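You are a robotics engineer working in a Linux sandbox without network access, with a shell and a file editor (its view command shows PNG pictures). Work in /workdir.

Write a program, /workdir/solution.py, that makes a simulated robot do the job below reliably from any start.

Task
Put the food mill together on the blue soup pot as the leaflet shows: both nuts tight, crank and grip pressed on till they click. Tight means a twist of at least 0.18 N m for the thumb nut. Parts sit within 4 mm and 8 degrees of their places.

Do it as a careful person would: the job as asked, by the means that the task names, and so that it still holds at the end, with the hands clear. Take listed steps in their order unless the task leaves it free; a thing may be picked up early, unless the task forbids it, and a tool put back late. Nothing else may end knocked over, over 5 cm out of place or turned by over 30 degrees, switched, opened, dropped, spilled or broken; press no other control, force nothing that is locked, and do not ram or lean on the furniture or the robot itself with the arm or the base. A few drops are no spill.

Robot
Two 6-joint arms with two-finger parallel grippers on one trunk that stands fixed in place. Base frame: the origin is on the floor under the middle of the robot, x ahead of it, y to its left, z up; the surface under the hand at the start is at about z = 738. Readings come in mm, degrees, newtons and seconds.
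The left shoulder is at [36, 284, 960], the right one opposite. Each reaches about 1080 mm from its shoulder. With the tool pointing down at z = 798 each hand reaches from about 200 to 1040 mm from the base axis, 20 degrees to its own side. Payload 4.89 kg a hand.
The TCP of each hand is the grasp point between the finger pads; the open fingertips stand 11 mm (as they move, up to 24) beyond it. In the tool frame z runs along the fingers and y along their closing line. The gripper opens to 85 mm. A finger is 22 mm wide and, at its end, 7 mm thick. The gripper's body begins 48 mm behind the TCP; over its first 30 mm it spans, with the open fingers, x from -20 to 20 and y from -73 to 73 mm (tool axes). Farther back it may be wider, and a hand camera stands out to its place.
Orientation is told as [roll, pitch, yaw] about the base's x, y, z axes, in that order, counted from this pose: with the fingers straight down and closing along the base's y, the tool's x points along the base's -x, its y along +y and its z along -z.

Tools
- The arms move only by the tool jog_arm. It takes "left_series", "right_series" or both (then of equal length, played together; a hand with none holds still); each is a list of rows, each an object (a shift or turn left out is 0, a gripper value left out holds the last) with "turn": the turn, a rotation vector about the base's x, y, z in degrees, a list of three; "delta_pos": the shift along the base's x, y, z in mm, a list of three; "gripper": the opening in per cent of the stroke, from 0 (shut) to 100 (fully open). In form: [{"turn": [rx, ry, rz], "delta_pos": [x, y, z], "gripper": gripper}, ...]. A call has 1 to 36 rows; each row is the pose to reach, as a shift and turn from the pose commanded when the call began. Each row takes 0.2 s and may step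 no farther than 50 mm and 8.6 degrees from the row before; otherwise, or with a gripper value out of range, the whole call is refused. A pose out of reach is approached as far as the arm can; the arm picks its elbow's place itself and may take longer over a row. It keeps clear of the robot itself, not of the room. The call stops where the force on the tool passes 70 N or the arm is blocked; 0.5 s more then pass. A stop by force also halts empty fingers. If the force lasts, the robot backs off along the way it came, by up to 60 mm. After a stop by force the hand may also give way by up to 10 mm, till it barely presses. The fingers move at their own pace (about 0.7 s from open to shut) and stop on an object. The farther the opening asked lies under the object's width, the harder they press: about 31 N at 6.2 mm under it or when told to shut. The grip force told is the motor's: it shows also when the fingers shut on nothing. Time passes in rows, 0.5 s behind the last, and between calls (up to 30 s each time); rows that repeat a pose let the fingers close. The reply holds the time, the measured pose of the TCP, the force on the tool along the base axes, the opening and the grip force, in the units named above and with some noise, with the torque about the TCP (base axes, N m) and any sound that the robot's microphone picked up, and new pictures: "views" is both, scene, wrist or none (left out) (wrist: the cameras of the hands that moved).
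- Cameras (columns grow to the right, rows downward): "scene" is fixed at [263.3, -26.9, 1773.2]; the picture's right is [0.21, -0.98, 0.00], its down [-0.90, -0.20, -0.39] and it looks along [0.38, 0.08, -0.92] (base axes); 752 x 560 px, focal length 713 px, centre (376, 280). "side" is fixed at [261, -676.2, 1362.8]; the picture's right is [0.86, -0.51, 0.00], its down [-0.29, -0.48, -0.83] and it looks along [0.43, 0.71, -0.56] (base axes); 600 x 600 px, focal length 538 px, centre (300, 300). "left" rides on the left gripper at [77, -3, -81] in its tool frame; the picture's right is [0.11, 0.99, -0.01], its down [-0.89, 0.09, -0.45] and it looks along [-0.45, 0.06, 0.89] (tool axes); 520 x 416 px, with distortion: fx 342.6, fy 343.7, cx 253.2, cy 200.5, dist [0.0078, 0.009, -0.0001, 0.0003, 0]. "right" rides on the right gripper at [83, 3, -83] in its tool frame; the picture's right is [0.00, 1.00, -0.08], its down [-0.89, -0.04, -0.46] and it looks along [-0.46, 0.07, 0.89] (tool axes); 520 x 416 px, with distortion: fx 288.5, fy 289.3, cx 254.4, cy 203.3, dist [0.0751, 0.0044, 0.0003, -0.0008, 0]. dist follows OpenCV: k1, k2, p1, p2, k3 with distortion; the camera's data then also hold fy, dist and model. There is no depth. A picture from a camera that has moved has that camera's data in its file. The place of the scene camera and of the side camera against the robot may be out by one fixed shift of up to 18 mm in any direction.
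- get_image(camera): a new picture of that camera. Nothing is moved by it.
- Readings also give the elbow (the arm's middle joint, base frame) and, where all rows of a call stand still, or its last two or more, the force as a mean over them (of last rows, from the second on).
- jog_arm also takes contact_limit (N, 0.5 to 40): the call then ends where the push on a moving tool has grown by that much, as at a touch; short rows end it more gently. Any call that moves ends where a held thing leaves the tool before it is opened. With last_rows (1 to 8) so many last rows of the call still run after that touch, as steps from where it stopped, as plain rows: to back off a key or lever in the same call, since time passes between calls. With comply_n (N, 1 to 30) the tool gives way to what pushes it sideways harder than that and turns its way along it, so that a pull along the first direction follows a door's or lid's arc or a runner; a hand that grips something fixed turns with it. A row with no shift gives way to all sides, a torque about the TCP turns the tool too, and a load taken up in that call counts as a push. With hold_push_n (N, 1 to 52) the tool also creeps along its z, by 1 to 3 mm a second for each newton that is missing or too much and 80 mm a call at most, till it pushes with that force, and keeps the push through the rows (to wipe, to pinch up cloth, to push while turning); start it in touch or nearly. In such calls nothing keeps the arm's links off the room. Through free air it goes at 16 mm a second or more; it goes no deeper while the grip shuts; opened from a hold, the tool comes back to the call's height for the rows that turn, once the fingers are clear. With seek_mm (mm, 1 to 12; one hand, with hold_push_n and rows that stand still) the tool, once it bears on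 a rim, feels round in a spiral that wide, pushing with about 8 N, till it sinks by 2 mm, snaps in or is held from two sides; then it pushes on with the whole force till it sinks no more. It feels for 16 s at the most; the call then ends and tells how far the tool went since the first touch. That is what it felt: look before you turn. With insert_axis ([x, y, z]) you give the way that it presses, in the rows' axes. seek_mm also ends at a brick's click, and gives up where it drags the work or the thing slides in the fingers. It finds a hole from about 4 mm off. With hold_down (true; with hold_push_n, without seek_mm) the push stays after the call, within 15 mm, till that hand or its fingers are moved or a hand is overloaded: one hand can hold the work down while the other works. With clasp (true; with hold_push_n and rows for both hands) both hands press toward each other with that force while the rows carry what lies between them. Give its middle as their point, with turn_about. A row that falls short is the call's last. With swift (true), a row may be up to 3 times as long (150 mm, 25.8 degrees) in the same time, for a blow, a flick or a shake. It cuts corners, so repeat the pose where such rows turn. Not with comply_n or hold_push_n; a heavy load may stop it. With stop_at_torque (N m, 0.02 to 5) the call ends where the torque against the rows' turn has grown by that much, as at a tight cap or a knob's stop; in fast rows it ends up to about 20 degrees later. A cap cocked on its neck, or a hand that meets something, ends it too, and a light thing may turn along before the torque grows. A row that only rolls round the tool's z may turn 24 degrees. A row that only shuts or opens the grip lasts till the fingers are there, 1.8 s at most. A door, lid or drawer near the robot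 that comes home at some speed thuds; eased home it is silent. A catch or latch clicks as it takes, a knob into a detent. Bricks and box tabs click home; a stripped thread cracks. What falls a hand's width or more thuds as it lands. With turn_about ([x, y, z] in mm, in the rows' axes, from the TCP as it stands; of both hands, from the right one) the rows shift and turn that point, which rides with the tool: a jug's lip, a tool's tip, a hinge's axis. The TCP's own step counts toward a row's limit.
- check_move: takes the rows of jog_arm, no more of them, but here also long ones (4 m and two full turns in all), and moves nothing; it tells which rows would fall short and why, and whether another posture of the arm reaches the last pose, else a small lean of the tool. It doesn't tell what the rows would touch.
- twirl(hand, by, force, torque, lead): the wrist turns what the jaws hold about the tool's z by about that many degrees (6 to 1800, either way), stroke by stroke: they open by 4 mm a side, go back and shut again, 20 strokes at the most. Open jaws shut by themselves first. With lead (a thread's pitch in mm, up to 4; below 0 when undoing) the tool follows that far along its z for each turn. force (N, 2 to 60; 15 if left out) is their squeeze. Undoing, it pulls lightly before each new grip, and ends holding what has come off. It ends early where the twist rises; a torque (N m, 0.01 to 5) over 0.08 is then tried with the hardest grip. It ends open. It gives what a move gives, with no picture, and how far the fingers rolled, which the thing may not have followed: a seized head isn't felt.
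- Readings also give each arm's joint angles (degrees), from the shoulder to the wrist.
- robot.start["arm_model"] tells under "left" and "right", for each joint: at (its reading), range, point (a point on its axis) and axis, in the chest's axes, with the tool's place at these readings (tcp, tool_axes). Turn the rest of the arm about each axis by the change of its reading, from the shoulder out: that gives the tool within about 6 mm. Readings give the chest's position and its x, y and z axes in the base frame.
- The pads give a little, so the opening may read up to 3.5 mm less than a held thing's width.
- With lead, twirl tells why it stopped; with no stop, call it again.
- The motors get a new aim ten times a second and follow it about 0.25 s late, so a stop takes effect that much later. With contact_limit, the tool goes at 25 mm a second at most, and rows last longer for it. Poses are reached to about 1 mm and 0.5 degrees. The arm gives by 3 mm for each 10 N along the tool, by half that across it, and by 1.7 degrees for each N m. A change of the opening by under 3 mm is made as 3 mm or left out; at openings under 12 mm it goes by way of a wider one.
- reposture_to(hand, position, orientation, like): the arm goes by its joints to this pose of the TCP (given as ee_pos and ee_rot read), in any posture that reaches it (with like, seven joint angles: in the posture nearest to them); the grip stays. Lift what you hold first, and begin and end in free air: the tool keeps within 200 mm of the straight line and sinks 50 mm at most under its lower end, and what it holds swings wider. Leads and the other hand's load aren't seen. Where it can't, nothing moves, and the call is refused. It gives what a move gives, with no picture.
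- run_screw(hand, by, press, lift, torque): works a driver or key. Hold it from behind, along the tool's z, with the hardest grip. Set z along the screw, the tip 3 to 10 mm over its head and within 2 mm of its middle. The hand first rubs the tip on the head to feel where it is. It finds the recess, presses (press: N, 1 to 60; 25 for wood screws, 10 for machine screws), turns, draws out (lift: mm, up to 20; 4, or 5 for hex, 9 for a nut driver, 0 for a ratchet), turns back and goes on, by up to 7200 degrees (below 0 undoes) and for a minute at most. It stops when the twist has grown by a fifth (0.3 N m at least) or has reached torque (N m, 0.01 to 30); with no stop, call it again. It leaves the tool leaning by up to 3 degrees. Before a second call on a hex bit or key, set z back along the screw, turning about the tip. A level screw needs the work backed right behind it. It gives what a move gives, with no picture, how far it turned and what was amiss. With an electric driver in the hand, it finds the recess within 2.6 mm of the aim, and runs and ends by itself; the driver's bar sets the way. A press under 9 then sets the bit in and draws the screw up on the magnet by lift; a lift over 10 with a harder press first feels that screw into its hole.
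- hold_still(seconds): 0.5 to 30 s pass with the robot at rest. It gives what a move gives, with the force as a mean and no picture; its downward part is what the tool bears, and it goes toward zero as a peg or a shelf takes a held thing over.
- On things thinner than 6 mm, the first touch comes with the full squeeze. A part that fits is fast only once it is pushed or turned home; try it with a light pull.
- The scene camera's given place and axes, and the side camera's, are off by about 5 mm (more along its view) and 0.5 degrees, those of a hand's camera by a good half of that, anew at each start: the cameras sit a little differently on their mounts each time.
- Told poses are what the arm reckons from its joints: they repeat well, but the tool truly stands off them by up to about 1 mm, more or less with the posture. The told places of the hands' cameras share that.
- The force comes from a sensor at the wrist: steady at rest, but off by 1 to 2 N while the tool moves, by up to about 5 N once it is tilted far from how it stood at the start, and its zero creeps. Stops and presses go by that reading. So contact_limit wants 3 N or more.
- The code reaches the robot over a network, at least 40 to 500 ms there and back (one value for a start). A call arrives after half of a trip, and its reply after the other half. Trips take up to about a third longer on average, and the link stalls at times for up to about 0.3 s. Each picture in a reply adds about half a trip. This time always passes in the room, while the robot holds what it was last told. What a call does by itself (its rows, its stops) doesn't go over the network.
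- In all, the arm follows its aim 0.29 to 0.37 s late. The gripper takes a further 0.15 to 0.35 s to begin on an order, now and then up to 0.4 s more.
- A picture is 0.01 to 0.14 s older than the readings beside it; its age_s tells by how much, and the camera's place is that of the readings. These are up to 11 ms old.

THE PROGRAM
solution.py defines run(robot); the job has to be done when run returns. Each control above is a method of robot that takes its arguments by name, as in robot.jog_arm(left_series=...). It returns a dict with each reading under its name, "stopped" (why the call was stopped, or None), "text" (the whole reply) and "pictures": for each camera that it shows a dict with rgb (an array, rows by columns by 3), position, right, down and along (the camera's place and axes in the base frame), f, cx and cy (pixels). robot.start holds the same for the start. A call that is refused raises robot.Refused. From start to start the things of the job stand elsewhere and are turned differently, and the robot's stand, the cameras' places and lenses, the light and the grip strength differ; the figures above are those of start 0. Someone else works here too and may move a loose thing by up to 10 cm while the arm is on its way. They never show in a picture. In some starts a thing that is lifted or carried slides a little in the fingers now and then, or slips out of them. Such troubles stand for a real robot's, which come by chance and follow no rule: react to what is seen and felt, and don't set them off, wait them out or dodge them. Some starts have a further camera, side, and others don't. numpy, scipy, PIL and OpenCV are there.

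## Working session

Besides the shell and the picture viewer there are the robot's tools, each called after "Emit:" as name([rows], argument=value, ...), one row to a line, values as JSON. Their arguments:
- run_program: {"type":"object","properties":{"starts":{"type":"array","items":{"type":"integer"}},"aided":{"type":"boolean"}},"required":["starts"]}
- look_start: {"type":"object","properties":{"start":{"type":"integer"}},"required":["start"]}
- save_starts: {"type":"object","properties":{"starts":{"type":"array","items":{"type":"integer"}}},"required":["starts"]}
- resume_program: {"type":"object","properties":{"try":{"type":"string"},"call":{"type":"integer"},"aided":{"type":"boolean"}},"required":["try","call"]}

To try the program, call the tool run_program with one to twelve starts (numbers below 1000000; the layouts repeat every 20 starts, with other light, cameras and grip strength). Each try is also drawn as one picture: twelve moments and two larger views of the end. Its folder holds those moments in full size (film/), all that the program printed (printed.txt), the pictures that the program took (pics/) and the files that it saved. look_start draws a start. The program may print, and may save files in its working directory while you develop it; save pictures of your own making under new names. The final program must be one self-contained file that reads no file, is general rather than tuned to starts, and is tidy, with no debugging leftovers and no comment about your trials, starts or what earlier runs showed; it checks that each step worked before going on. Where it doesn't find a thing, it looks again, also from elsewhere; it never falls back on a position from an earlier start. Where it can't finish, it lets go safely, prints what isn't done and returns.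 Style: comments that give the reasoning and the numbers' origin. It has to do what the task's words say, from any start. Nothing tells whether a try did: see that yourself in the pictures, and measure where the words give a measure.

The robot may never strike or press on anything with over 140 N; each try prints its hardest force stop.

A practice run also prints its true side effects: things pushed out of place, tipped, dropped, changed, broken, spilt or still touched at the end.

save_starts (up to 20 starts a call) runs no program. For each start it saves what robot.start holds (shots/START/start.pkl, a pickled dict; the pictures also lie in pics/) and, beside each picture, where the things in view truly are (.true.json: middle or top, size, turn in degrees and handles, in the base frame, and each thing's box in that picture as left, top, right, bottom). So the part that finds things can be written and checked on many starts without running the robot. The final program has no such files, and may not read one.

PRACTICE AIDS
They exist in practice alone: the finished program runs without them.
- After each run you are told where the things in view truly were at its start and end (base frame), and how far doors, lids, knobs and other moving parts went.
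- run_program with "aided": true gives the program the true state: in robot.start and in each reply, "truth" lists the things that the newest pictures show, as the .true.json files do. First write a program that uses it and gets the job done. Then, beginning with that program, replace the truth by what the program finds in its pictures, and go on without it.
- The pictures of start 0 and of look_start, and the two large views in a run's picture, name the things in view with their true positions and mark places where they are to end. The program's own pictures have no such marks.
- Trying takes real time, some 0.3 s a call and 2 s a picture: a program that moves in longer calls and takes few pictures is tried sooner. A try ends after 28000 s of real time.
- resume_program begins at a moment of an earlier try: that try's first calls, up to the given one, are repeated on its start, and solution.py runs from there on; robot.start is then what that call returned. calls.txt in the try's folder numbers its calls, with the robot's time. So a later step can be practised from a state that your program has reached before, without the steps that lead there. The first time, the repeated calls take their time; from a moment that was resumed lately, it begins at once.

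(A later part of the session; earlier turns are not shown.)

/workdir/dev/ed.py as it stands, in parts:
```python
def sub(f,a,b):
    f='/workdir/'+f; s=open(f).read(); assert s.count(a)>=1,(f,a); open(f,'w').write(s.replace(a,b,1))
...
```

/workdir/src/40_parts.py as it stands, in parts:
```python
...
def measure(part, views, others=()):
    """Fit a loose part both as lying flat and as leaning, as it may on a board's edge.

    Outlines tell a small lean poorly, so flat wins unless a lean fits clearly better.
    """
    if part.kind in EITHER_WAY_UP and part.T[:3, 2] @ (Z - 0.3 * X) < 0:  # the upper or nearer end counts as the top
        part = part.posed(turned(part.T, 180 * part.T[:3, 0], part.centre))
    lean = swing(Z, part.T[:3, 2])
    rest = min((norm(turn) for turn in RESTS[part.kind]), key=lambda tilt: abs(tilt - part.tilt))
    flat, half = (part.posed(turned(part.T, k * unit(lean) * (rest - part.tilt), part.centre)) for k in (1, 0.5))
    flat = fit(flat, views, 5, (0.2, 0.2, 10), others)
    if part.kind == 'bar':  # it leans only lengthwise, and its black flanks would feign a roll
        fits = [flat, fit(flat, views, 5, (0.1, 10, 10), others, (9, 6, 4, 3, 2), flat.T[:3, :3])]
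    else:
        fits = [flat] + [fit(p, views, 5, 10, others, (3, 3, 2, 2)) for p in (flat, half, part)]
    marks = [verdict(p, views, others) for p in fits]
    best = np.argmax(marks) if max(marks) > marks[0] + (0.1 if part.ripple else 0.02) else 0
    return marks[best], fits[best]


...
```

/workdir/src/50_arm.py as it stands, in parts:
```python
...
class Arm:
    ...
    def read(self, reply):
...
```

```bash
cd /workdir && cat src/50_arm.py src/70_plan.py
```

```text
# --------------------------------------------------------------------------
# Arms
# --------------------------------------------------------------------------

DOWN = np.diag([-1.0, 1.0, -1.0])  # the tool's axes at roll = pitch = yaw = 0
STROKE = 85.0
EMPTY = 1.2  # fingers shut farther than this hold nothing: the thinnest hold is the hopper's 3 mm wall
# From the robot's arm model: TCP to wrist, wrist to the forearm's end along and across
# the arm's plane. Upper arm and forearm make 817; 808 keeps the elbow bent by 17 degrees.
HAND_LENGTH, WRIST_ALONG, WRIST_ACROSS, STRETCH = 242.0, 100.0, 134.0, 808.0
ROLL_LIMIT = 168.0  # the last joint ends at 175
JOINT_RADIUS = 80.0  # the wrist joints' housings stand out by 60 to 70


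class Setback(Exception):
    """A step went wrong in a way that a fresh look may mend."""


def fingertip(width):
    """How far the tips stand beyond the TCP: they swing on 57 mm links, from 10 to 24 mm."""
    return np.sqrt(57 ** 2 - (width / 2 - 5) ** 2) - 33.2


def hand_boxes(width):
    """The hand as boxes (low corner, high corner) in the tool frame, fingers first."""
    inner, tip = width / 2, fingertip(width)
    finger = np.array([[(-11, inner, tip - 10), (11, inner + 9, tip)],
                       [(-11, inner, tip - 38), (11, inner + 15, tip - 10)],
                       [(-19, inner, -60), (19, inner + 34, tip - 38)]])
    mirrored = np.sort(finger * [1, -1, 1], axis=1)
    rest = [[(-20, -73, -100), (20, 73, -48)], [(-40, -40, -190), (40, 40, -70)],
            [(40, -25, -125), (105, 25, -68)]]  # knuckles, body, camera
    return np.concatenate([finger, mirrored, rest])


def corners(boxes):
    return np.stack([boxes[:, pick, [0, 1, 2]] for pick in itertools.product((0, 1), repeat=3)], 1)


class Arm:
    def __init__(self, robot, side):
        self.robot, self.side = robot, side
        self.sign = 1 if side == 'left' else -1
        self.base = np.add(robot.start['chest position'], robot.start['arm_model'][side]['point'][0])
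        self.heard = []
        self.read(robot.start)
        self.aim = self.T
        picture = robot.start['pictures'][side]
        self.mount = inv(self.T) @ self.told_camera(picture)
        self.mount_error = np.eye(4)  # in the camera's own frame; found on the pot
        self.white = None  # the worktop's colour in this camera
        self.held = None  # the part in the fingers, posed in the tool's frame
        self.taken_at = None  # the tool's pose when it took that part
        self.seen_at = None  # and when the camera last saw that part
        self.barred = []  # poses that the hand failed to get to
        self.tried = []  # poses at which it has gone for a part; a second try is better made another way
        self.view = self.view_of(picture)
        self.park = pose([310, 300 * self.sign, self.base[2] + 110], DOWN)

    def read(self, reply):
        def value(name):
            return np.array(reply[f'{self.side}_{name}'], float)
        axes = Rotation.from_euler('xyz', value('ee_rot'), degrees=True).as_matrix() @ DOWN
        self.T = pose(value('ee_pos'), axes)
        self.force, self.torque, self.width = value('ft_force'), value('torque'), float(value('width'))
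        if reply.get('heard'):
            self.heard.append(str(reply['heard']))
        return reply['stopped']

    def load_at(self, T):
        return self.held.posed(T @ self.held.T)

    # ---- camera

    @staticmethod
    def told_camera(picture):
        axes = np.c_[picture['right'], picture['down'], picture['along']]
        return pose(picture['position'], Rotation.from_matrix(axes).as_matrix())

    def look(self):
        self.view = self.view_of(self.robot.get_image(camera=self.side)['pictures'][self.side])
        if self.held:
            self.remeasure_held()
        return self.view

    def remeasure_held(self):
        """Find how the part sits in the fingers now, and blank it out of the view.

        One picture tells distance poorly. But once the part has settled between the pads, it can
        only swivel about their closing line or slide along them, mostly the way that it hung, and
        the hopper can sag. The longer or the odder a slide, the better it has to fit.
        """
        part, views, line = self.load_at(self.T), [self.view], self.T[:3, 1]
        pads = apply(self.T, Z * (fingertip(self.width) - 7))
        settling = self.seen_at is None or part.kind == 'hopper'
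        play, sag = (0.6, 4 if part.kind == 'hopper' else 1.5) if settling else (0.04, 0.2)
        swivel, doubt = 10, 0.012
        if part.kind in ('spring', 'grip'):  # held at their middles, they turn only when they are knocked
            sag, swivel, doubt = sag / 3, 0.3, 0.03
        stays = fit(part, views, (play, play, play / 4), (sag, 2 * sag, sag), axes=self.T[:3, :3], about=pads)
        matches = [(stays.support(self.view)[0], stays)]
        hung = self.T[:3, :3] @ (self.taken_at if self.seen_at is None else self.seen_at)[2, :3]
        knocked = np.cross(line, pads - self.view.eye), 10, 0.15
        for way, turn, oddness in ((Z, swivel, 0), (hung, swivel, 0), knocked):
            level = unit(np.cross(line, way))
            slid = fit(part, views, (play / 2, play, 6), (sag, turn, sag), (), (18, 14, 10, 7, 5, 3, 2, 2),
                       axes=np.c_[level, line, np.cross(level, line)], about=pads)
            matches.append((slid.support(self.view)[0] - oddness - doubt * (3 + norm(slid.centre - part.centre)), slid))
        part = best_match(matches)[1]
        self.held.T, self.seen_at = inv(self.T) @ part.T, self.T
        self.view = self.view.without(part.at(part.mesh.faces))

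    def preview(self, T):
        """The last view, carried to a tool pose: it tells what would be in sight from there."""
        return View(None, self.view.usable, self.view.K, T @ self.mount, self)

    def view_of(self, picture):
        K = np.array([[picture['f'], 0, picture['cx']],
                      [0, picture.get('fy', picture['f']), picture['cy']], [0, 0, 1]])
        lens = np.array(picture.get('dist', np.zeros(5)), float)
        rgb = cv2.undistort(np.ascontiguousarray(picture['rgb']), K, lens)
        usable = np.uint8(cv2.undistort(np.full(rgb.shape[:2], 255, np.uint8), K, lens) == 255)
        view = View(rgb, usable, K, self.told_camera(picture), self)
        return view.without(apply(self.T, corners(hand_boxes(self.width)[:7])))

    def viewpoint(self, target, distance, yaw, pitch, roll=0.0):
        """The tool pose that has the target in the middle of the picture."""
        axes = rot(Z * yaw) @ rot(X * roll) @ rot(Y * pitch) @ DOWN
        return pose(target - axes @ apply(self.mount, Z * distance), axes)

    # ---- kinematics

    def posture(self, T):
        """For a tool pose: shoulder-to-wrist distance, last joint's angle, the wrist's three joints."""
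        wrist = T[:3, 3] - HAND_LENGTH * T[:3, 2]
        out = wrist - self.base
        aside = np.degrees(np.arcsin(min(WRIST_ACROSS / norm(out[:2]), 1)))
        across = rot(Z * (bearing(out) + self.sign * aside)) @ Y
        along = unit(np.cross(T[:3, 2], across))
        middle = wrist - WRIST_ALONG * along
        end = middle + self.sign * WRIST_ACROSS * across
        roll = np.degrees(np.arctan2(-along @ T[:3, 1], -along @ T[:3, 0]))
        return norm(end - self.base), roll, np.array([wrist, middle, end])

    def strain(self, T):
        """A cost for the pose: it grows toward the joints' limits and across the other arm's side."""
        stretch, roll, joints = self.posture(T)
        flat_wrist = abs(unit(joints[2] - joints[1]) @ T[:3, 2])  # the wrist is singular at 1
        across = -self.sign * T[1, 3]
        from_parked = level_gap(np.r_[joints, [T[:3, 3]]], self.park[:3, 3] * [1, -1, 1]).min()
        if (not 260 < stretch <= STRETCH or abs(roll) > ROLL_LIMIT or flat_wrist > 0.8 or across > 300
                or from_parked < 250 or any(np.less(gap(T, B), (60, 25)).all() for B in self.barred)):
            return np.inf
        return (8 * ramp(stretch, STRETCH - 25, STRETCH) + abs(roll) / 60 + 5 * ramp(abs(roll), 140, ROLL_LIMIT)
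                + 6 * ramp(across, -100, 300) + angle_between(T[:3, 2], -Z) ** 2 / 250)

    def drawn_in(self, T):
        """The pose, brought level toward the shoulder as far as the reach demands."""
        for _ in range(4):
            stretch, _, joints = self.posture(T)
            T = shifted(T, unit((self.base - joints[2]) * [1, 1, 0]) * max(stretch - STRETCH - 3, 0))
        return T

    def line(self, A, B, step=35.0):
        """Rows from A to B that turn the wrist the way round that its last joint allows."""
        def split(T):
            lean = swing(-Z, T[:3, 2])
            _, roll, joints = self.posture(T)
            near = bearing(joints[2] - self.base) + roll
            return np.r_[T[:3, 3], lean, near + wrap(bearing(rot(-lean) @ -T[:3, 0]) - near)]
        a, b = split(A), split(B)
        d = b - a
        count = max(1, int(np.ceil(max(norm(d[:3]) / step, (norm(d[3:6]) + abs(d[6])) / 7.5))))
        return [self.drawn_in(pose(q[:3], rot(q[3:6]) @ rot(Z * q[6]) @ DOWN))
                for q in np.linspace(a, b, count + 1)[1:]]

    # ---- motion

    def jog(self, poses, width=None, loaded=False, **options):
        """Run through the poses; gives the reason for a stop, or None.

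        Rows count from the commanded pose, which is not told, so it is kept in `aim`. That is
        drawn toward the measured pose, unless the tool is `loaded` and so held off its aim.
        """
        for first in range(0, len(poses), 36):
            batch = poses[first:first + 36]
            rows = [{'delta_pos': (T[:3, 3] - self.aim[:3, 3]).tolist(),
                     'turn': rotvec(T[:3, :3] @ self.aim[:3, :3].T).tolist()} for T in batch]
            if width is not None:
                rows[0]['gripper'] = float(np.clip(100 * width / STROKE, 0, 100))
            stopped = self.read(self.robot.jog_arm(**{f'{self.side}_series': rows}, **options))
            self.aim = batch[-1]
            if not (stopped or loaded) and np.greater(gap(self.aim, self.T), (8, 4)).any():
                self.barred.append(poses[-1])
                stopped = f'the {self.side} arm fell short'
            if stopped:
                break
        if stopped or 'hold_push_n' in options:
            self.aim = self.T
        elif not loaded:
            self.aim = between(self.aim, self.T, 1 if np.greater(gap(self.aim, self.T), (3, 2)).any() else 0.3)
        if self.held and self.width < EMPTY:
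            raise Setback(f'the {self.held.kind} has slipped out of the fingers')
        return stopped

    def go(self, *poses, width=None, step=35.0):
        """Move through free air, on straight lines from pose to pose."""
        rows = [T for A, B in zip((self.aim, *poses), poses) for T in self.line(A, B, step)]
        stopped = self.jog(rows, width)
        if stopped:
            raise Setback(stopped)

    def feel(self, T, limit=4.0, step=3.0):
        """Move slowly toward the pose; tells whether the move was cut short, as by a touch."""
        return bool(self.jog(self.line(self.aim, T, step), contact_limit=limit))

    def fingers(self, width):
        self.jog([self.aim] * 3, width, loaded=True)

    def twirl(self, **options):
        stopped = self.read(self.robot.twirl(hand=self.side, **options))
        self.aim = self.T
        return stopped

    def rest(self, seconds=0.5):
        self.read(self.robot.hold_still(seconds=seconds))


# --------------------------------------------------------------------------
# Choosing arm and grasp
# --------------------------------------------------------------------------

# Where the pads take a part: height on its axis, how far that lies inside the pads' tips, the lowest
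# that a finger's corner may come, the part's width there, and the heights between which it has that width.
Hold = namedtuple('Hold', 'height depth floor width low high')
HOLDS = {'disc': (13, 7, 5, 14, 3, 19), 'paddle': (73, 12, 30, 10, 26, 85), 'spring': (16, 8, 3, 17.6, 0, 27),
         'bar': (5.5, 4, 1.5, 26, 0, 10), 'nut': (9.5, 6, 2.5, 26.5, 4, 15), 'crank': (10, 7, 2, 24, 0, 17.3),
         'grip': (29.5, 6.5, 0, 27.6, 24.5, 33.5)}
SPARE_TO_TAKE, SPARE_TO_LEAVE = 12.0, 8.0  # opening beyond the part's width
APPROACH = 45.0  # the last straight stretch to a part, which takes the fingers clear of it

Grasp = namedtuple('Grasp', 'T width cost', defaults=[0])  # T: the tool in the part's frame
Plan = namedtuple('Plan', 'cost arm grasp goal')


def hold_on(part):
    return Hold(*np.multiply(HOLDS[part.kind], part.scale))


def rim_grasps(part):
    """Pinches of the pot's or the hopper's wall, 19 mm deep; the hopper's slopes by 17.5 degrees."""
    radius, height, slope = (73.7, 76, 0) if part.kind == 'pot' else (78.8, 60, 17.5)
    for spin, flip, lean in itertools.product(range(0, 360, 10), (90, -90), (0, 15, -15)):
        T = (upright(0, spin) @ pose(np.multiply((radius, 0, height), part.scale), rot(Y * slope) @ rot(X * lean))
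             @ upright(0, flip) @ pose(4 * Z, DOWN))
        yield Grasp(T, 3.0, abs(lean) / 3 + 2 * (1 + np.sin(np.radians(spin))))  # best near the handle's weight


def grasps(part):
    """All ways to hold a part: turned about its axis, and leaning about the fingers' closing line."""
    if part.kind not in HOLDS:
        yield from rim_grasps(part)
        return
    hold = hold_on(part)
    up, floor, offsets = Z, hold.floor, [0 * X]
    if part.tilt > 30:  # then it is what the part lies on that the fingers have to stay above
        up, floor = part.T[2, :3], part.bottom - part.T[2, 3] + 1.5
        if part.kind == 'crank':  # on its side, only the hub's top stands clear of its arm
            offsets += [14 * Z]
    spins = np.arange(0, 360, 15) + bearing(up)
    if part.kind == 'crank' and part.tilt <= 30:  # turned farther, a pad would shut on its arm
        spins = [spin for spin in spins if abs(wrap(spin, 180)) < 16]
    if part.kind == 'bar':
        spins, offsets = (0, 180), [0 * X, 25 * X, -25 * X]
    leans = [lean for lean in range(-170, 181, 10) if abs(lean) <= max(50, part.tilt + 40)]
    waist = np.arange(hold.low + 0.5, hold.high)[:, None] * Z
    for spin, offset, lean, shy in itertools.product(spins, offsets, leans, (0, 2.5)):
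        axes = rot(Z * spin) @ rot(Y * lean) @ DOWN
        tips = offset + Z * hold.height + (hold.depth - shy) * axes[:, 2]
        tips += up * max(floor - tips @ up + abs(up @ axes) @ (11, hold.width / 2 + 15, 0), 0)
        across, _, beyond = ((waist + offset * X - tips) @ axes).T
        if np.sum((abs(across) < 11) & (beyond < 0)) >= 4:  # mm of it between the pads
            yield Grasp(pose(tips - fingertip(hold.width) * axes[:, 2], axes), hold.width,
                        abs(lean) / 4 + norm(offset) / 5 + 3 * shy)


def square_grasps(part):
    """The grasps in which the part turns about the tool's own axis."""
    return [grasp for grasp in grasps(part) if grasp.T[2, 2] < -0.999]


def makeshift_grasps(part):
    """Pinches from any side, the narrowest first. They only serve to fetch a part out of a corner."""
    cloud = part.cloud
    middles = part.at([(0, 0, 10), (28, 0, 5), (39, 0, 5)]) if part.kind == 'crank' else [cloud.mean(0)]
    for middle, yaw, lean, roll, floor in itertools.product(middles, range(0, 360, 15), (0, 25, 45, 60, -25),
                                                            (0, 20, -20), (1.5, 1.5 + BOARD)):
        axes = rot(Z * yaw) @ rot(X * roll) @ rot(Y * lean) @ DOWN
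        tips = middle + 7 * axes[:, 2]
        tips[2] = max(tips[2], part.bottom + floor + abs(axes[2]) @ (11, 22, 0))
        across, along, beyond = ((cloud - tips) @ axes).T
        along = along[(abs(across) < 11) & (beyond < 0)]
        if len(along) > 8 and 4 < np.ptp(along) < 45 and (middle - tips) @ axes[:, 2] < 2:
            tips += axes[:, 1] * (along.min() + along.max()) / 2
            T = pose(tips - fingertip(np.ptp(along)) * axes[:, 2], axes)
            yield Grasp(inv(part.T) @ T, np.ptp(along), 4 * np.ptp(along) + abs(roll) + 2 * floor)


def pose_cost(room, arm, T, width, points, boards=NO_POINTS):
    """The cost of working at a pose, which the hand reaches from above and then along its own axis."""
    cost = arm.strain(T)
    if cost == np.inf:
        return cost
    least = room.clearance(arm, T, width, points)
    if least < 1.5:
        return np.inf
    back = T @ pose(-APPROACH * Z)
    for before in (between(T, back, 0.5), back, shifted(T, 30 * Z), shifted(back, 50 * Z)):
        if room.clearance(arm, before, width, points) < 1.5:
            return np.inf
    # Shade can pass for wood, so a board in the way makes a pose dear but does not rule it out.
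    in_board = sum(depth * ramp(room.from_hand(T, width, boards - depth * Z), 2.5, 0) for depth in (2, 5))
    tries = sum(np.less(gap(T, B), (15, 15)).all() for B in arm.tried)
    return cost + 10 * ramp(least, 5, 1.5) + 20 * in_board + 5 * tries ** 2


def best_plan(room, arms, part, ways, goals, parts, boards=NO_POINTS):
    """The cheapest of the ways to take the part and bring it to a goal, or None if none will do.

    `goals` gives the choice for a grasp, as (cost, pose) each.
    """
    with_part = room.obstacles(parts)
    without_part = room.obstacles([p for p in parts if p is not part])
    costs = {}

    def place_cost(arm, T, width):
        key = arm.side, (T.round(2) + 0.0).tobytes()
        if key not in costs:
            slant = angle_between((T @ arm.mount)[:3, 2], -Z)  # a camera aims best from above
            costs[key] = pose_cost(room, arm, T, width + SPARE_TO_LEAVE, without_part) + 12 * ramp(slant, 40, 90)
        return costs[key]

    options = [(grasp.cost + arm.strain(part.T @ grasp.T), arm, grasp) for grasp in ways for arm in arms
               if (part.T @ grasp.T)[2, 2] < -0.4]
    best = Plan(np.inf, None, None, None)
    for bound, arm, grasp in sorted(options, key=lambda option: option[0]):
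        if bound >= best.cost:
            break
        to_take = grasp.cost + pose_cost(room, arm, part.T @ grasp.T, opening(grasp), with_part, boards)
        for index, (cost, goal) in enumerate(goals(grasp) if to_take < best.cost else []):
            if to_take + cost < best.cost:
                cost += to_take + place_cost(arm, goal @ grasp.T, grasp.width)
                best = Plan(cost, arm, grasp, index) if cost < best.cost else best
    return best if best.arm else None


def opening(grasp):
    return max(grasp.width + SPARE_TO_TAKE, 22)
```

```bash
cd /workdir && cat dev/lib.py | head -30; cat dev/ed.py; python3 build.py dev/debug.py; (timeout 550 python3 dev/t_insp.py nut > /tmp/a_nut.txt 2>&1 &) ; timeout 550 python3 dev/t_insp.py disc crank > /tmp/a_disc.txt 2>&1; cat /tmp/a_nut.txt /tmp/a_disc.txt
```

```text
import glob,pickle,sys,time,os
for _f in sorted(glob.glob('/workdir/src/*.py')): exec(compile(open(_f).read(),_f,'exec'))
np.set_printoptions(precision=2,suppress=True,linewidth=180)
CEN=dict(pot=(0,0,38),hopper=(0,-31,39),disc=(0,0,10.5),paddle=(0,0,43),spring=(0,0,13.5),bar=(0,0,5),nut=(0,0,7.5),crank=(27,0,12.5),grip=(0,0,20))
SETS={int(p.split('start')[1].split('/')[0]):p for p in sorted(glob.glob('/workdir/runs/009_*/log.pkl')+glob.glob('/workdir/runs/010_*/log.pkl'))}
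class Fake:
    def __init__(s,start): s.start=start
def load(n):
    d=pickle.load(open(SETS[n],'rb')); r=Fake(d['start']); arms={s:Arm(r,s) for s in('left','right')}; views=[]
    for e in d['log']:
        A=arms[e['side']]; A.T=e['tool']; A.width=e['width']; v=A.view_of(e['pic']); v.tag=e['tag']; v.truth=e['truth']; views.append(v)
    return d,arms,views
def kind(t): return t['name'].split()[-1]
def scale_of(truth): return [t for t in truth if kind(t)=='bar'][0]['size'][0]/212
def true_part(t,s):
    k=kind(t); R=rot(Z*t['yaw']); return Part(k,pose(np.array(t['centre'])-R@np.array(CEN[k])*s,R),s)
def draw(view,parts,zoom=2,crop=None,others=()):
    im=cv2.resize(view.rgb,None,fx=zoom,fy=zoom,interpolation=cv2.INTER_CUBIC)
    for p in parts:
        pts,tg,L,sh=p.edges(view,[o for o in list(parts)+list(others) if o is not p])
        if not len(pts): continue
        w=view.match(pts,tg,2)[2]
        for u,k in zip(view.project(pts),w):
            x,y=np.int32(((u+.5)*zoom-.5).round()); im[max(y,0):y+1+(zoom>2),max(x,0):x+1+(zoom>2)]=(0,255,0) if k>0 else (255,0,255)
    if crop:
        c=(view.project(parts[0].centre)+.5)*zoom; im=cv2.getRectSubPix(im,(crop,crop),(float(round(c[0]))+.5,float(round(c[1]))+.5))
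    return im[::-1,::-1]
def sheet(ims,cols,path='/tmp/m.png',labels=None):
    h=max(i.shape[0] for i in ims); w=max(i.shape[1] for i in ims); W=np.zeros((h*((len(ims)+cols-1)//cols),w*cols,3),np.uint8)
    for k,i in enumerate(ims):
def sub(f,a,b):
    f='/workdir/'+f; s=open(f).read(); assert s.count(a)>=1,(f,a); open(f,'w').write(s.replace(a,b,1))
def span(f,a,b,new):
    f='/workdir/'+f; s=open(f).read(); i=s.index(a); j=s.index(b,i+1) if b else len(s); open(f,'w').write(s[:i]+new+s[j:])
2112 lines
nut false 12 : 0.82 028/183:358 0.73 017/13:387 0.00 0.00
nut odd 24 : 0.69 0.70 0.70 (026/160:358 [-2  0 -3] t42/138) 0.72
nut usual 146 : 0.55 (022/121:342 [ 0 -1  0] t3/0) 0.75 0.76 0.77 0.83 (021/107:227 [ 0 -1  0] t5/0)
101 s
crank false 1 : 0.54
crank odd 15 : 0.62 (024/140:651 [1 1 1] t89/90) 0.64 (017/13:600 [0 0 1] t90/90) 0.66 0.69
crank usual 56 : 0.66 0.67 0.68 0.70
disc false 2 : 0.87 026/164:88 0.00
disc odd 3 : 0.76 0.76 0.79
disc usual 79 : 0.48 (024/140:133 [0 2 1] t11/10) 0.77 0.78 0.79
229 s
```

```bash
cd /workdir && python3 - <<'E'
exec(open('/workdir/dev/ed.py').read())
sub('src/40_parts.py',"(0.1 if part.ripple else 0.02)","(0.1 if part.ripple else 0.05)")
E
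(timeout 550 python3 dev/t_insp.py nut grip > /tmp/b_nut.txt 2>&1 &) ; timeout 550 python3 dev/t_insp.py disc crank > /tmp/b_disc.txt 2>&1; sleep 20; cat /tmp/b_nut.txt /tmp/b_disc.txt
```

```text
grip false 1 : 0.55
grip odd 3 : 0.72 0.75 0.82
grip usual 64 : 0.70 0.82 0.82 0.82
nut false 12 : 0.82 028/183:358 0.72 017/13:387 0.00 0.00
nut odd 24 : 0.69 0.70 0.70 (026/160:358 [-2  0 -3] t42/138) 0.72
nut usual 146 : 0.57 (022/121:342 [ 0 -1  0] t0/0) 0.72 0.76 0.77
128 s
crank false 1 : 0.52
crank odd 15 : 0.58 (024/140:651 [1 0 1] t90/90) 0.64 (017/13:600 [0 0 1] t90/90) 0.66 0.69
crank usual 56 : 0.66 0.67 0.68 0.70
disc false 2 : 0.87 026/164:88 0.00
disc odd 3 : 0.75 0.76 0.79
disc usual 79 : 0.48 (024/140:133 [0 2 1] t11/10) 0.77 0.77 0.79
218 s
```

```bash
cd /workdir && python3 - <<'E'
exec(open('/workdir/dev/ed.py').read())
sub('src/40_parts.py',"    return marks[best], fits[best]","    return max(marks), fits[best]")
E
python3 build.py dev/debug.py
```

```text
2112 lines
```

Emit:
run_program(starts=[188,189,190,191,192,193,194,195,196,197], aided=true)

```text
start 188: the program ran to its end; ended at 1338 s after 489 calls; force stops 0; side effects: none; picture: runs/030_start188/film.png
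truly, at the start (base frame, mm): blue soup pot middle [724.0, -82.0, 769.0], turned -105.0 degrees; mill hopper middle [786.0, 194.0, 780.0], turned -66.0 degrees; sieve disc middle [807.0, -286.0, 753.0], turned -150.0 degrees; mill paddle middle [808.0, -464.0, 783.0], turned -136.0 degrees; mill spring middle [587.0, 178.0, 756.0], turned 64.0 degrees; bridge bar middle [670.0, -343.0, 747.0], turned -28.0 degrees; thumb nut middle [624.0, -403.0, 750.0], turned 42.0 degrees; thumb nut middle [558.0, -420.0, 750.0], turned 40.0 degrees; mill crank middle [703.0, -482.0, 745.0], turned -12.0 degrees; red crank grip middle [621.0, 211.0, 755.0], turned 100.0 degrees; cherry board middle [706.0, -327.0, 738.0], turned -99.0 degrees; beech board middle [746.0, 211.0, 738.0], turned -107.0 degrees
truly, at the end (base frame, mm): blue soup pot middle [724.0, -82.0, 769.0], turned -105.0 degrees; mill hopper middle [696.0, -75.0, 814.0], turned -107.0 degrees; sieve disc middle [725.0, -83.0, 790.0], turned -141.0 degrees; mill paddle middle [725.0, -83.0, 823.0], turned -106.0 degrees; mill spring middle [725.0, -84.0, 820.0], turned 29.0 degrees; bridge bar middle [725.0, -84.0, 838.0], turned 73.0 degrees; thumb nut middle [750.0, -1.0, 850.0], turned -50.0 degrees; thumb nut middle [699.0, -167.0, 850.0], turned -60.0 degrees; mill crank middle [717.0, -108.0, 864.0], turned -107.0 degrees; red crank grip middle [709.0, -135.0, 880.0], turned 73.0 degrees
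SUM done 9 calls 489 pics 126 cpu 78

start 189: the program ran to its end; ended at 1335 s after 475 calls; force stops 0; side effects: none; picture: runs/030_start189/film.png
truly, at the start (base frame, mm): blue soup pot middle [674.0, -8.0, 776.0], turned 14.0 degrees; mill hopper middle [753.0, 278.0, 787.0], turned 136.0 degrees; sieve disc middle [713.0, -192.0, 758.0], turned -89.0 degrees; mill paddle middle [790.0, -346.0, 791.0], turned -14.0 degrees; mill spring middle [580.0, 323.0, 761.0], turned -76.0 degrees; bridge bar middle [611.0, -248.0, 753.0], turned -68.0 degrees; thumb nut middle [575.0, -302.0, 755.0], turned -55.0 degrees; thumb nut middle [552.0, -358.0, 755.0], turned 94.0 degrees; mill crank middle [532.0, -171.0, 760.0], turned -68.0 degrees; red crank grip middle [559.0, 199.0, 761.0], turned -133.0 degrees; cherry board middle [646.0, -238.0, 743.0], turned -87.0 degrees; beech board middle [721.0, 268.0, 743.0], turned -99.0 degrees
truly, at the end (base frame, mm): blue soup pot middle [674.0, -9.0, 776.0], turned 15.0 degrees; mill hopper middle [666.0, 22.0, 824.0], turned -165.0 degrees; sieve disc middle [675.0, -9.0, 798.0], turned -66.0 degrees; mill paddle middle [675.0, -9.0, 834.0], turned 16.0 degrees; mill spring middle [674.0, -9.0, 830.0], turned -100.0 degrees; bridge bar middle [674.0, -9.0, 850.0], turned 14.0 degrees; thumb nut middle [764.0, 14.0, 862.0], turned -59.0 degrees; thumb nut middle [585.0, -32.0, 862.0], turned 95.0 degrees; mill crank middle [648.0, -16.0, 877.0], turned -165.0 degrees; red crank grip middle [620.0, -23.0, 894.0], turned 148.0 degrees
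SUM done 9 calls 475 pics 123 cpu 78

start 190: the program ran to its end; ended at 1516 s after 507 calls; force stops 0; side effects: none; picture: runs/030_start190/film.png
truly, at the start (base frame, mm): blue soup pot middle [790.0, -69.0, 783.0], turned -162.0 degrees; mill hopper middle [735.0, 175.0, 795.0], turned -54.0 degrees; sieve disc middle [769.0, -220.0, 768.0], turned -146.0 degrees; mill paddle middle [810.0, -360.0, 799.0], turned 93.0 degrees; mill spring middle [619.0, 168.0, 771.0], turned -65.0 degrees; bridge bar middle [668.0, -352.0, 762.0], turned -90.0 degrees; thumb nut middle [742.0, -487.0, 754.0], turned 31.0 degrees; thumb nut middle [539.0, -474.0, 754.0], turned -180.0 degrees; mill crank middle [580.0, -262.0, 770.0], turned 105.0 degrees; red crank grip middle [626.0, 117.0, 770.0], turned -123.0 degrees; beech board middle [742.0, 185.0, 752.0], turned -82.0 degrees; cherry board middle [702.0, -299.0, 752.0], turned -85.0 degrees
truly, at the end (base frame, mm): blue soup pot middle [784.0, -69.0, 783.0], turned -160.0 degrees; mill hopper middle [774.0, -41.0, 828.0], turned -161.0 degrees; sieve disc middle [784.0, -69.0, 804.0], turned -156.0 degrees; mill paddle middle [784.0, -69.0, 838.0], turned -161.0 degrees; mill spring middle [783.0, -69.0, 835.0], turned -59.0 degrees; bridge bar middle [783.0, -71.0, 853.0], turned 19.0 degrees; thumb nut middle [867.0, -41.0, 865.0], turned -76.0 degrees; thumb nut middle [701.0, -99.0, 865.0], turned 73.0 degrees; mill crank middle [759.0, -79.0, 879.0], turned -160.0 degrees; red crank grip middle [733.0, -88.0, 895.0], turned 55.0 degrees
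SUM done 9 calls 507 pics 131 cpu 80

start 191: the program ran to its end; ended at 1778 s after 673 calls; force stops 0; side effects: none; picture: runs/030_start191/film.png
truly, at the start (base frame, mm): blue soup pot middle [774.0, 77.0, 776.0], turned 164.0 degrees; mill hopper middle [859.0, 358.0, 787.0], turned -138.0 degrees; sieve disc middle [862.0, -86.0, 758.0], turned -93.0 degrees; mill paddle middle [905.0, -290.0, 791.0], turned -97.0 degrees; mill spring middle [693.0, 333.0, 761.0], turned -119.0 degrees; bridge bar middle [799.0, -208.0, 752.0], turned -160.0 degrees; thumb nut middle [760.0, -310.0, 755.0], turned 49.0 degrees; thumb nut middle [631.0, -249.0, 750.0], turned -92.0 degrees; mill crank middle [658.0, -140.0, 760.0], turned 117.0 degrees; red crank grip middle [676.0, 470.0, 751.0], turned 172.0 degrees; cherry board middle [775.0, -178.0, 742.0], turned -85.0 degrees
truly, at the end (base frame, mm): blue soup pot middle [776.0, 77.0, 776.0], turned 165.0 degrees; mill hopper middle [785.0, 105.0, 825.0], turned 163.0 degrees; sieve disc middle [777.0, 74.0, 799.0], turned -76.0 degrees; mill paddle middle [777.0, 74.0, 835.0], turned -19.0 degrees; mill spring middle [777.0, 75.0, 832.0], turned -137.0 degrees; bridge bar middle [776.0, 74.0, 851.0], turned 163.0 degrees; thumb nut middle [866.0, 46.0, 864.0], turned -110.0 degrees; thumb nut middle [685.0, 102.0, 864.0], turned -148.0 degrees; mill crank middle [750.0, 84.0, 880.0], turned 161.0 degrees; red crank grip middle [722.0, 93.0, 897.0], turned 141.0 degrees
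Trying again: the bar has slipped out of the fingers.
Trying again: the nut has slipped out of the fingers.
Trying again: the right hand met something on its way down.
Trying again: the fingers met something on their way to the nut.
SUM done 9 calls 673 pics 176 cpu 114

start 192: the program ran to its end; ended at 1324 s after 521 calls; force stops 0; side effects: none; picture: runs/030_start192/film.png
truly, at the start (base frame, mm): blue soup pot middle [728.0, 79.0, 774.0], turned -177.0 degrees; mill hopper middle [675.0, 340.0, 785.0], turned 108.0 degrees; sieve disc middle [728.0, -128.0, 757.0], turned 90.0 degrees; mill paddle middle [608.0, -120.0, 789.0], turned -131.0 degrees; mill spring middle [526.0, 292.0, 760.0], turned 112.0 degrees; bridge bar middle [648.0, -331.0, 751.0], turned 97.0 degrees; thumb nut middle [592.0, -344.0, 744.0], turned -171.0 degrees; thumb nut middle [538.0, -221.0, 754.0], turned 10.0 degrees; mill crank middle [782.0, -236.0, 759.0], turned 160.0 degrees; red crank grip middle [540.0, 357.0, 760.0], turned -108.0 degrees; beech board middle [669.0, 328.0, 742.0], turned -92.0 degrees; cherry board middle [648.0, -196.0, 742.0], turned -91.0 degrees
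truly, at the end (base frame, mm): blue soup pot middle [728.0, 79.0, 774.0], turned -176.0 degrees; mill hopper middle [726.0, 110.0, 820.0], turned -176.0 degrees; sieve disc middle [728.0, 78.0, 795.0], turned 115.0 degrees; mill paddle middle [729.0, 78.0, 830.0], turned -174.0 degrees; mill spring middle [729.0, 77.0, 827.0], turned 82.0 degrees; bridge bar middle [729.0, 78.0, 846.0], turned -176.0 degrees; thumb nut middle [819.0, 84.0, 858.0], turned -171.0 degrees; thumb nut middle [637.0, 72.0, 858.0], turned -118.0 degrees; mill crank middle [703.0, 77.0, 873.0], turned -177.0 degrees; red crank grip middle [674.0, 75.0, 889.0], turned 31.0 degrees
Trying again: the bar has slipped out of the fingers.
SUM done 9 calls 521 pics 134 cpu 75

start 193: the program ran to its end; ended at 1493 s after 531 calls; force stops 0; side effects: none; picture: runs/030_start193/film.png
truly, at the start (base frame, mm): blue soup pot middle [643.0, -82.0, 781.0], turned 147.0 degrees; mill hopper middle [808.0, 275.0, 792.0], turned -2.0 degrees; sieve disc middle [819.0, -257.0, 764.0], turned -150.0 degrees; mill paddle middle [885.0, -445.0, 791.0], turned -165.0 degrees; mill spring middle [656.0, 310.0, 767.0], turned 61.0 degrees; bridge bar middle [709.0, -346.0, 758.0], turned 68.0 degrees; thumb nut middle [582.0, -346.0, 761.0], turned -136.0 degrees; thumb nut middle [672.0, -325.0, 761.0], turned -76.0 degrees; mill crank middle [581.0, -255.0, 763.0], turned -131.0 degrees; red crank grip middle [621.0, 211.0, 766.0], turned 106.0 degrees; beech board middle [760.0, 237.0, 749.0], turned -92.0 degrees; cherry board middle [722.0, -332.0, 749.0], turned -102.0 degrees; food mill leaflet middle [1013.0, -57.0, 873.0], turned -94.0 degrees
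truly, at the end (base frame, mm): blue soup pot middle [645.0, -82.0, 781.0], turned 147.0 degrees; mill hopper middle [661.0, -56.0, 828.0], turned 148.0 degrees; sieve disc middle [646.0, -83.0, 803.0], turned -145.0 degrees; mill paddle middle [646.0, -83.0, 838.0], turned -31.0 degrees; mill spring middle [646.0, -82.0, 834.0], turned 23.0 degrees; bridge bar middle [645.0, -83.0, 854.0], turned -32.0 degrees; thumb nut middle [722.0, -130.0, 866.0], turned -144.0 degrees; thumb nut middle [567.0, -35.0, 866.0], turned -95.0 degrees; mill crank middle [623.0, -69.0, 881.0], turned 148.0 degrees; red crank grip middle [599.0, -54.0, 897.0], turned 142.0 degrees
Trying again: the paddle has slipped out of the fingers.
SUM done 9 calls 531 pics 137 cpu 106

start 194: the program ran to its end; ended at 1496 s after 504 calls; force stops 0; side effects: none; picture: runs/030_start194/film.png
truly, at the start (base frame, mm): blue soup pot middle [734.0, 105.0, 774.0], turned -80.0 degrees; mill hopper middle [723.0, 402.0, 785.0], turned -160.0 degrees; sieve disc middle [609.0, -240.0, 758.0], turned -111.0 degrees; mill paddle middle [854.0, -286.0, 785.0], turned -55.0 degrees; mill spring middle [584.0, 463.0, 761.0], turned -35.0 degrees; bridge bar middle [719.0, -150.0, 753.0], turned 140.0 degrees; thumb nut middle [613.0, -93.0, 755.0], turned 4.0 degrees; thumb nut middle [765.0, -314.0, 745.0], turned -152.0 degrees; mill crank middle [781.0, -91.0, 760.0], turned -29.0 degrees; red crank grip middle [582.0, 324.0, 761.0], turned 58.0 degrees; cherry board middle [752.0, -140.0, 743.0], turned -90.0 degrees; beech board middle [715.0, 389.0, 743.0], turned -95.0 degrees
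truly, at the end (base frame, mm): blue soup pot middle [734.0, 104.0, 774.0], turned -80.0 degrees; mill hopper middle [764.0, 109.0, 819.0], turned 100.0 degrees; sieve disc middle [734.0, 103.0, 795.0], turned -77.0 degrees; mill paddle middle [735.0, 103.0, 829.0], turned -80.0 degrees; mill spring middle [734.0, 104.0, 825.0], turned -60.0 degrees; bridge bar middle [734.0, 104.0, 844.0], turned 100.0 degrees; thumb nut middle [719.0, 190.0, 856.0], turned -89.0 degrees; thumb nut middle [748.0, 17.0, 856.0], turned -83.0 degrees; mill crank middle [730.0, 129.0, 870.0], turned 101.0 degrees; red crank grip middle [724.0, 157.0, 886.0], turned 34.0 degrees
SUM done 9 calls 504 pics 126 cpu 96

start 195: the program ran to its end; ended at 1424 s after 482 calls; force stops 0; side effects: none; picture: runs/030_start195/film.png
truly, at the start (base frame, mm): blue soup pot middle [738.0, 12.0, 778.0], turned -156.0 degrees; mill hopper middle [767.0, 266.0, 789.0], turned 86.0 degrees; sieve disc middle [844.0, -206.0, 761.0], turned -64.0 degrees; mill paddle middle [820.0, -382.0, 793.0], turned -28.0 degrees; mill spring middle [622.0, 311.0, 764.0], turned 162.0 degrees; bridge bar middle [638.0, -208.0, 756.0], turned -177.0 degrees; thumb nut middle [598.0, -285.0, 758.0], turned -166.0 degrees; thumb nut middle [583.0, -428.0, 748.0], turned 53.0 degrees; mill crank middle [646.0, -326.0, 763.0], turned -24.0 degrees; red crank grip middle [619.0, 177.0, 764.0], turned 34.0 degrees; cherry board middle [740.0, -258.0, 746.0], turned -96.0 degrees; beech board middle [741.0, 284.0, 746.0], turned -90.0 degrees
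truly, at the end (base frame, mm): blue soup pot middle [738.0, 12.0, 778.0], turned -156.0 degrees; mill hopper middle [750.0, -17.0, 824.0], turned 24.0 degrees; sieve disc middle [738.0, 11.0, 799.0], turned -39.0 degrees; mill paddle middle [737.0, 11.0, 834.0], turned 23.0 degrees; mill spring middle [737.0, 11.0, 830.0], turned 150.0 degrees; bridge bar middle [738.0, 12.0, 849.0], turned -155.0 degrees; thumb nut middle [655.0, -25.0, 862.0], turned 39.0 degrees; thumb nut middle [819.0, 49.0, 862.0], turned -88.0 degrees; mill crank middle [762.0, 21.0, 876.0], turned 23.0 degrees; red crank grip middle [788.0, 32.0, 893.0], turned 69.0 degrees
SUM done 9 calls 482 pics 123 cpu 75

start 196: the program ran to its end; ended at 1303 s after 483 calls; force stops 0; side effects: none; picture: runs/030_start196/film.png
truly, at the start (base frame, mm): blue soup pot middle [707.0, -12.0, 770.0], turned -111.0 degrees; mill hopper middle [782.0, 342.0, 781.0], turned -108.0 degrees; sieve disc middle [777.0, -185.0, 755.0], turned 90.0 degrees; mill paddle middle [692.0, -418.0, 775.0], turned -1.0 degrees; mill spring middle [634.0, 379.0, 758.0], turned 28.0 degrees; bridge bar middle [791.0, -412.0, 746.0], turned 88.0 degrees; thumb nut middle [705.0, -171.0, 752.0], turned -164.0 degrees; thumb nut middle [576.0, -171.0, 752.0], turned 15.0 degrees; mill crank middle [603.0, -369.0, 757.0], turned 121.0 degrees; red crank grip middle [608.0, 269.0, 757.0], turned 86.0 degrees; beech board middle [752.0, 306.0, 740.0], turned -115.0 degrees; cherry board middle [711.0, -251.0, 740.0], turned -90.0 degrees
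truly, at the end (base frame, mm): blue soup pot middle [708.0, -11.0, 770.0], turned -110.0 degrees; mill hopper middle [680.0, -1.0, 814.0], turned -110.0 degrees; sieve disc middle [709.0, -10.0, 790.0], turned 102.0 degrees; mill paddle middle [709.0, -9.0, 823.0], turned 74.0 degrees; mill spring middle [709.0, -9.0, 820.0], turned -2.0 degrees; bridge bar middle [709.0, -10.0, 838.0], turned -110.0 degrees; thumb nut middle [738.0, 70.0, 850.0], turned 152.0 degrees; thumb nut middle [679.0, -92.0, 850.0], turned -54.0 degrees; mill crank middle [701.0, -33.0, 864.0], turned -109.0 degrees; red crank grip middle [692.0, -59.0, 880.0], turned 163.0 degrees
SUM done 9 calls 483 pics 123 cpu 95

start 197: the program ran to its end; ended at 1343 s after 505 calls; force stops 0; side effects: none; picture: runs/030_start197/film.png
truly, at the start (base frame, mm): blue soup pot middle [743.0, 15.0, 767.0], turned -86.0 degrees; mill hopper middle [778.0, 266.0, 779.0], turned -30.0 degrees; sieve disc middle [846.0, -144.0, 752.0], turned 67.0 degrees; mill paddle middle [909.0, -262.0, 783.0], turned -12.0 degrees; mill spring middle [602.0, 380.0, 744.0], turned 7.0 degrees; bridge bar middle [756.0, -239.0, 747.0], turned 90.0 degrees; thumb nut middle [895.0, -401.0, 738.0], turned 132.0 degrees; thumb nut middle [705.0, -401.0, 738.0], turned -135.0 degrees; mill crank middle [675.0, -192.0, 754.0], turned -103.0 degrees; red crank grip middle [554.0, 300.0, 744.0], turned -26.0 degrees; beech board middle [763.0, 286.0, 736.0], turned -92.0 degrees; cherry board middle [764.0, -241.0, 736.0], turned -85.0 degrees
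truly, at the end (base frame, mm): blue soup pot middle [743.0, 16.0, 767.0], turned -85.0 degrees; mill hopper middle [711.0, 12.0, 812.0], turned -84.0 degrees; sieve disc middle [742.0, 15.0, 788.0], turned 68.0 degrees; mill paddle middle [742.0, 16.0, 821.0], turned 97.0 degrees; mill spring middle [742.0, 15.0, 818.0], turned 52.0 degrees; bridge bar middle [741.0, 16.0, 837.0], turned 95.0 degrees; thumb nut middle [750.0, -72.0, 848.0], turned 143.0 degrees; thumb nut middle [733.0, 102.0, 848.0], turned -175.0 degrees; mill crank middle [745.0, -10.0, 863.0], turned -82.0 degrees; red crank grip middle [749.0, -37.0, 879.0], turned -3.0 degrees
Trying again: the fingers shut to 0 mm, which is not the spring.
SUM done 9 calls 505 pics 128 cpu 95
```

```bash
cd /workdir; cat dev/lg.sh; bash dev/lg.sh 030_start191 'met something' 14 4 | cut -c1-220; echo ======; bash dev/lg.sh 030_start197 'shut to' 16 6 | cut -c1-220
```

```text
#!/bin/bash
# dev/lg.sh RUN 'regex' before after : condensed log around the first match
grep -v "search\|contact_limit': 7} ->   \|twirl\|CLEAR_HANDS\|DRAW_NEARER\|0.00/0.00$" /workdir/runs/$1/log.txt | sed -e "s/: the force on the tool changed by as[a-z ]*/ /" -e "s/{'stopped.*//" -e "s/jog_arm //" -e "s/'contact_limit': //" -e "s/  */ /g" | cut -c1-150 | grep -m1 -B$3 -A$4 -E "$2"
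Trying again: the nut has slipped out of the fingers.
 #390 {10} -> pos [537.1, 4.8, 939.6] F [0.1, -0.3, -0.1] w 15.8 
LOOK_AT_MILL #392 t=1001 cpu=77
 refit #394 hopper [776.9 75. ] 162.7 d [ 0.1 -0.7] -0.6 0.84/0.70
PLACE #394 t=0 cpu=78 nut
LOCATE #394 t=0 cpu=78 nut[520. 1.1 737.8] y-128.3 t2.3
 follow #396 nut False d [0. 0. 0.] [0. 0. 0.] 0.03/1.00
 inspect nut[564.1 -14.8 733.9] y-120.0 t0.0 None
 inspect nut[557.7 -19.8 751.4] y121.1 t90.0 0.81
 plan None
RELAY #412 t=0 cpu=84 nut[557.7 -19.8 751.4] y121.1 t90.0
 plan right cost 62 lean 50
TAKE #412 t=0 cpu=86 right nut[557.7 -19.8 751.4] y121.1 t90.0
 #414 {7} -> stopped in row 24 (right hand) [605.9, -4.6, 807.9] F [-2.8, -0.4, 2.6] w 39.6 
Trying again: the right hand met something on its way down.
 #416 {10} -> pos [618.9, -1.8, 822.5] F [-1.3, 0.9, 2.1] w 47.5 
LOOK_AT_MILL #418 t=1080 cpu=86
 refit #421 hopper [778.3 76.3] 163.4 d [1.4 1.3] 0.7 0.81/0.71
PLACE #421 t=0 cpu=86 nut
======
 refit #137 hopper [743.9 16.3] -85.4 d [0.2 0.6] -0.2 0.78/0.56
 follow #137 disc True d [0. 0. 0.] [0. 0. 0.] 0.77/0.34
 #139 {4} -> stopped in row 16 (right hand) [744.3, 16.6, 862.2] F [0.6, 0.3, 0.8] w 9.6 
 #141 {10} -> pos [743.9, 16.5, 882.2] F [0.2, 0.8, 0.2] w 18.3 
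CONFIRM #143 t=292 cpu=55 right paddle[744.4 16.1 780.6] y94.8 t0.2
 refit #147 hopper [744.1 16.1] -85.4 d [ 0.2 -0.2] 0.0 0.82/1.68
 confirm 0.84/2.00 paddle[744.3 15.8 780.1] y96.0 t0.1
 built True paddle[744.3 15.8 779.3] y96.0 t0.0
The paddle is on.
PLACE #147 t=0 cpu=56 spring
LOCATE #147 t=0 cpu=56 spring[599.8 377.3 738.8] y-145.8 t0.0
 inspect spring[601.8 379.6 731.6] y-177.1 t0.0 0.84
 plan left cost 8 lean 0
TAKE #156 t=0 cpu=58 left spring[601.8 379.6 731.6] y-177.1 t0.0
 follow #159 spring True d [ 0.1 -0. -0.2] [-0. 0. -0.] 0.88/1.00
 #160 {5} -> pos [602.0, 379.5, 762.5] F [-0.4, -0.5, 1.0] w 29.1 
Trying again: the fingers shut to 0 mm, which is not the spring.
 #163 {10} -> pos [602.0, 379.5, 782.4] F [0.2, -0.5, 0.5] w 16.1 
LOOK_AT_MILL #165 t=344 cpu=58
 refit #167 hopper [744.4 15.3] -85.1 d [ 0.3 -0.8] 0.2 0.81/0.91
PLACE #167 t=0 cpu=59 spring
LOCATE #167 t=0 cpu=59 spring[601.9 379.5 731.4] y-177.1 t0.0
 follow #169 spring False d [0. 0. 0.] [0. 0. 0.] 0.08/1.00
```

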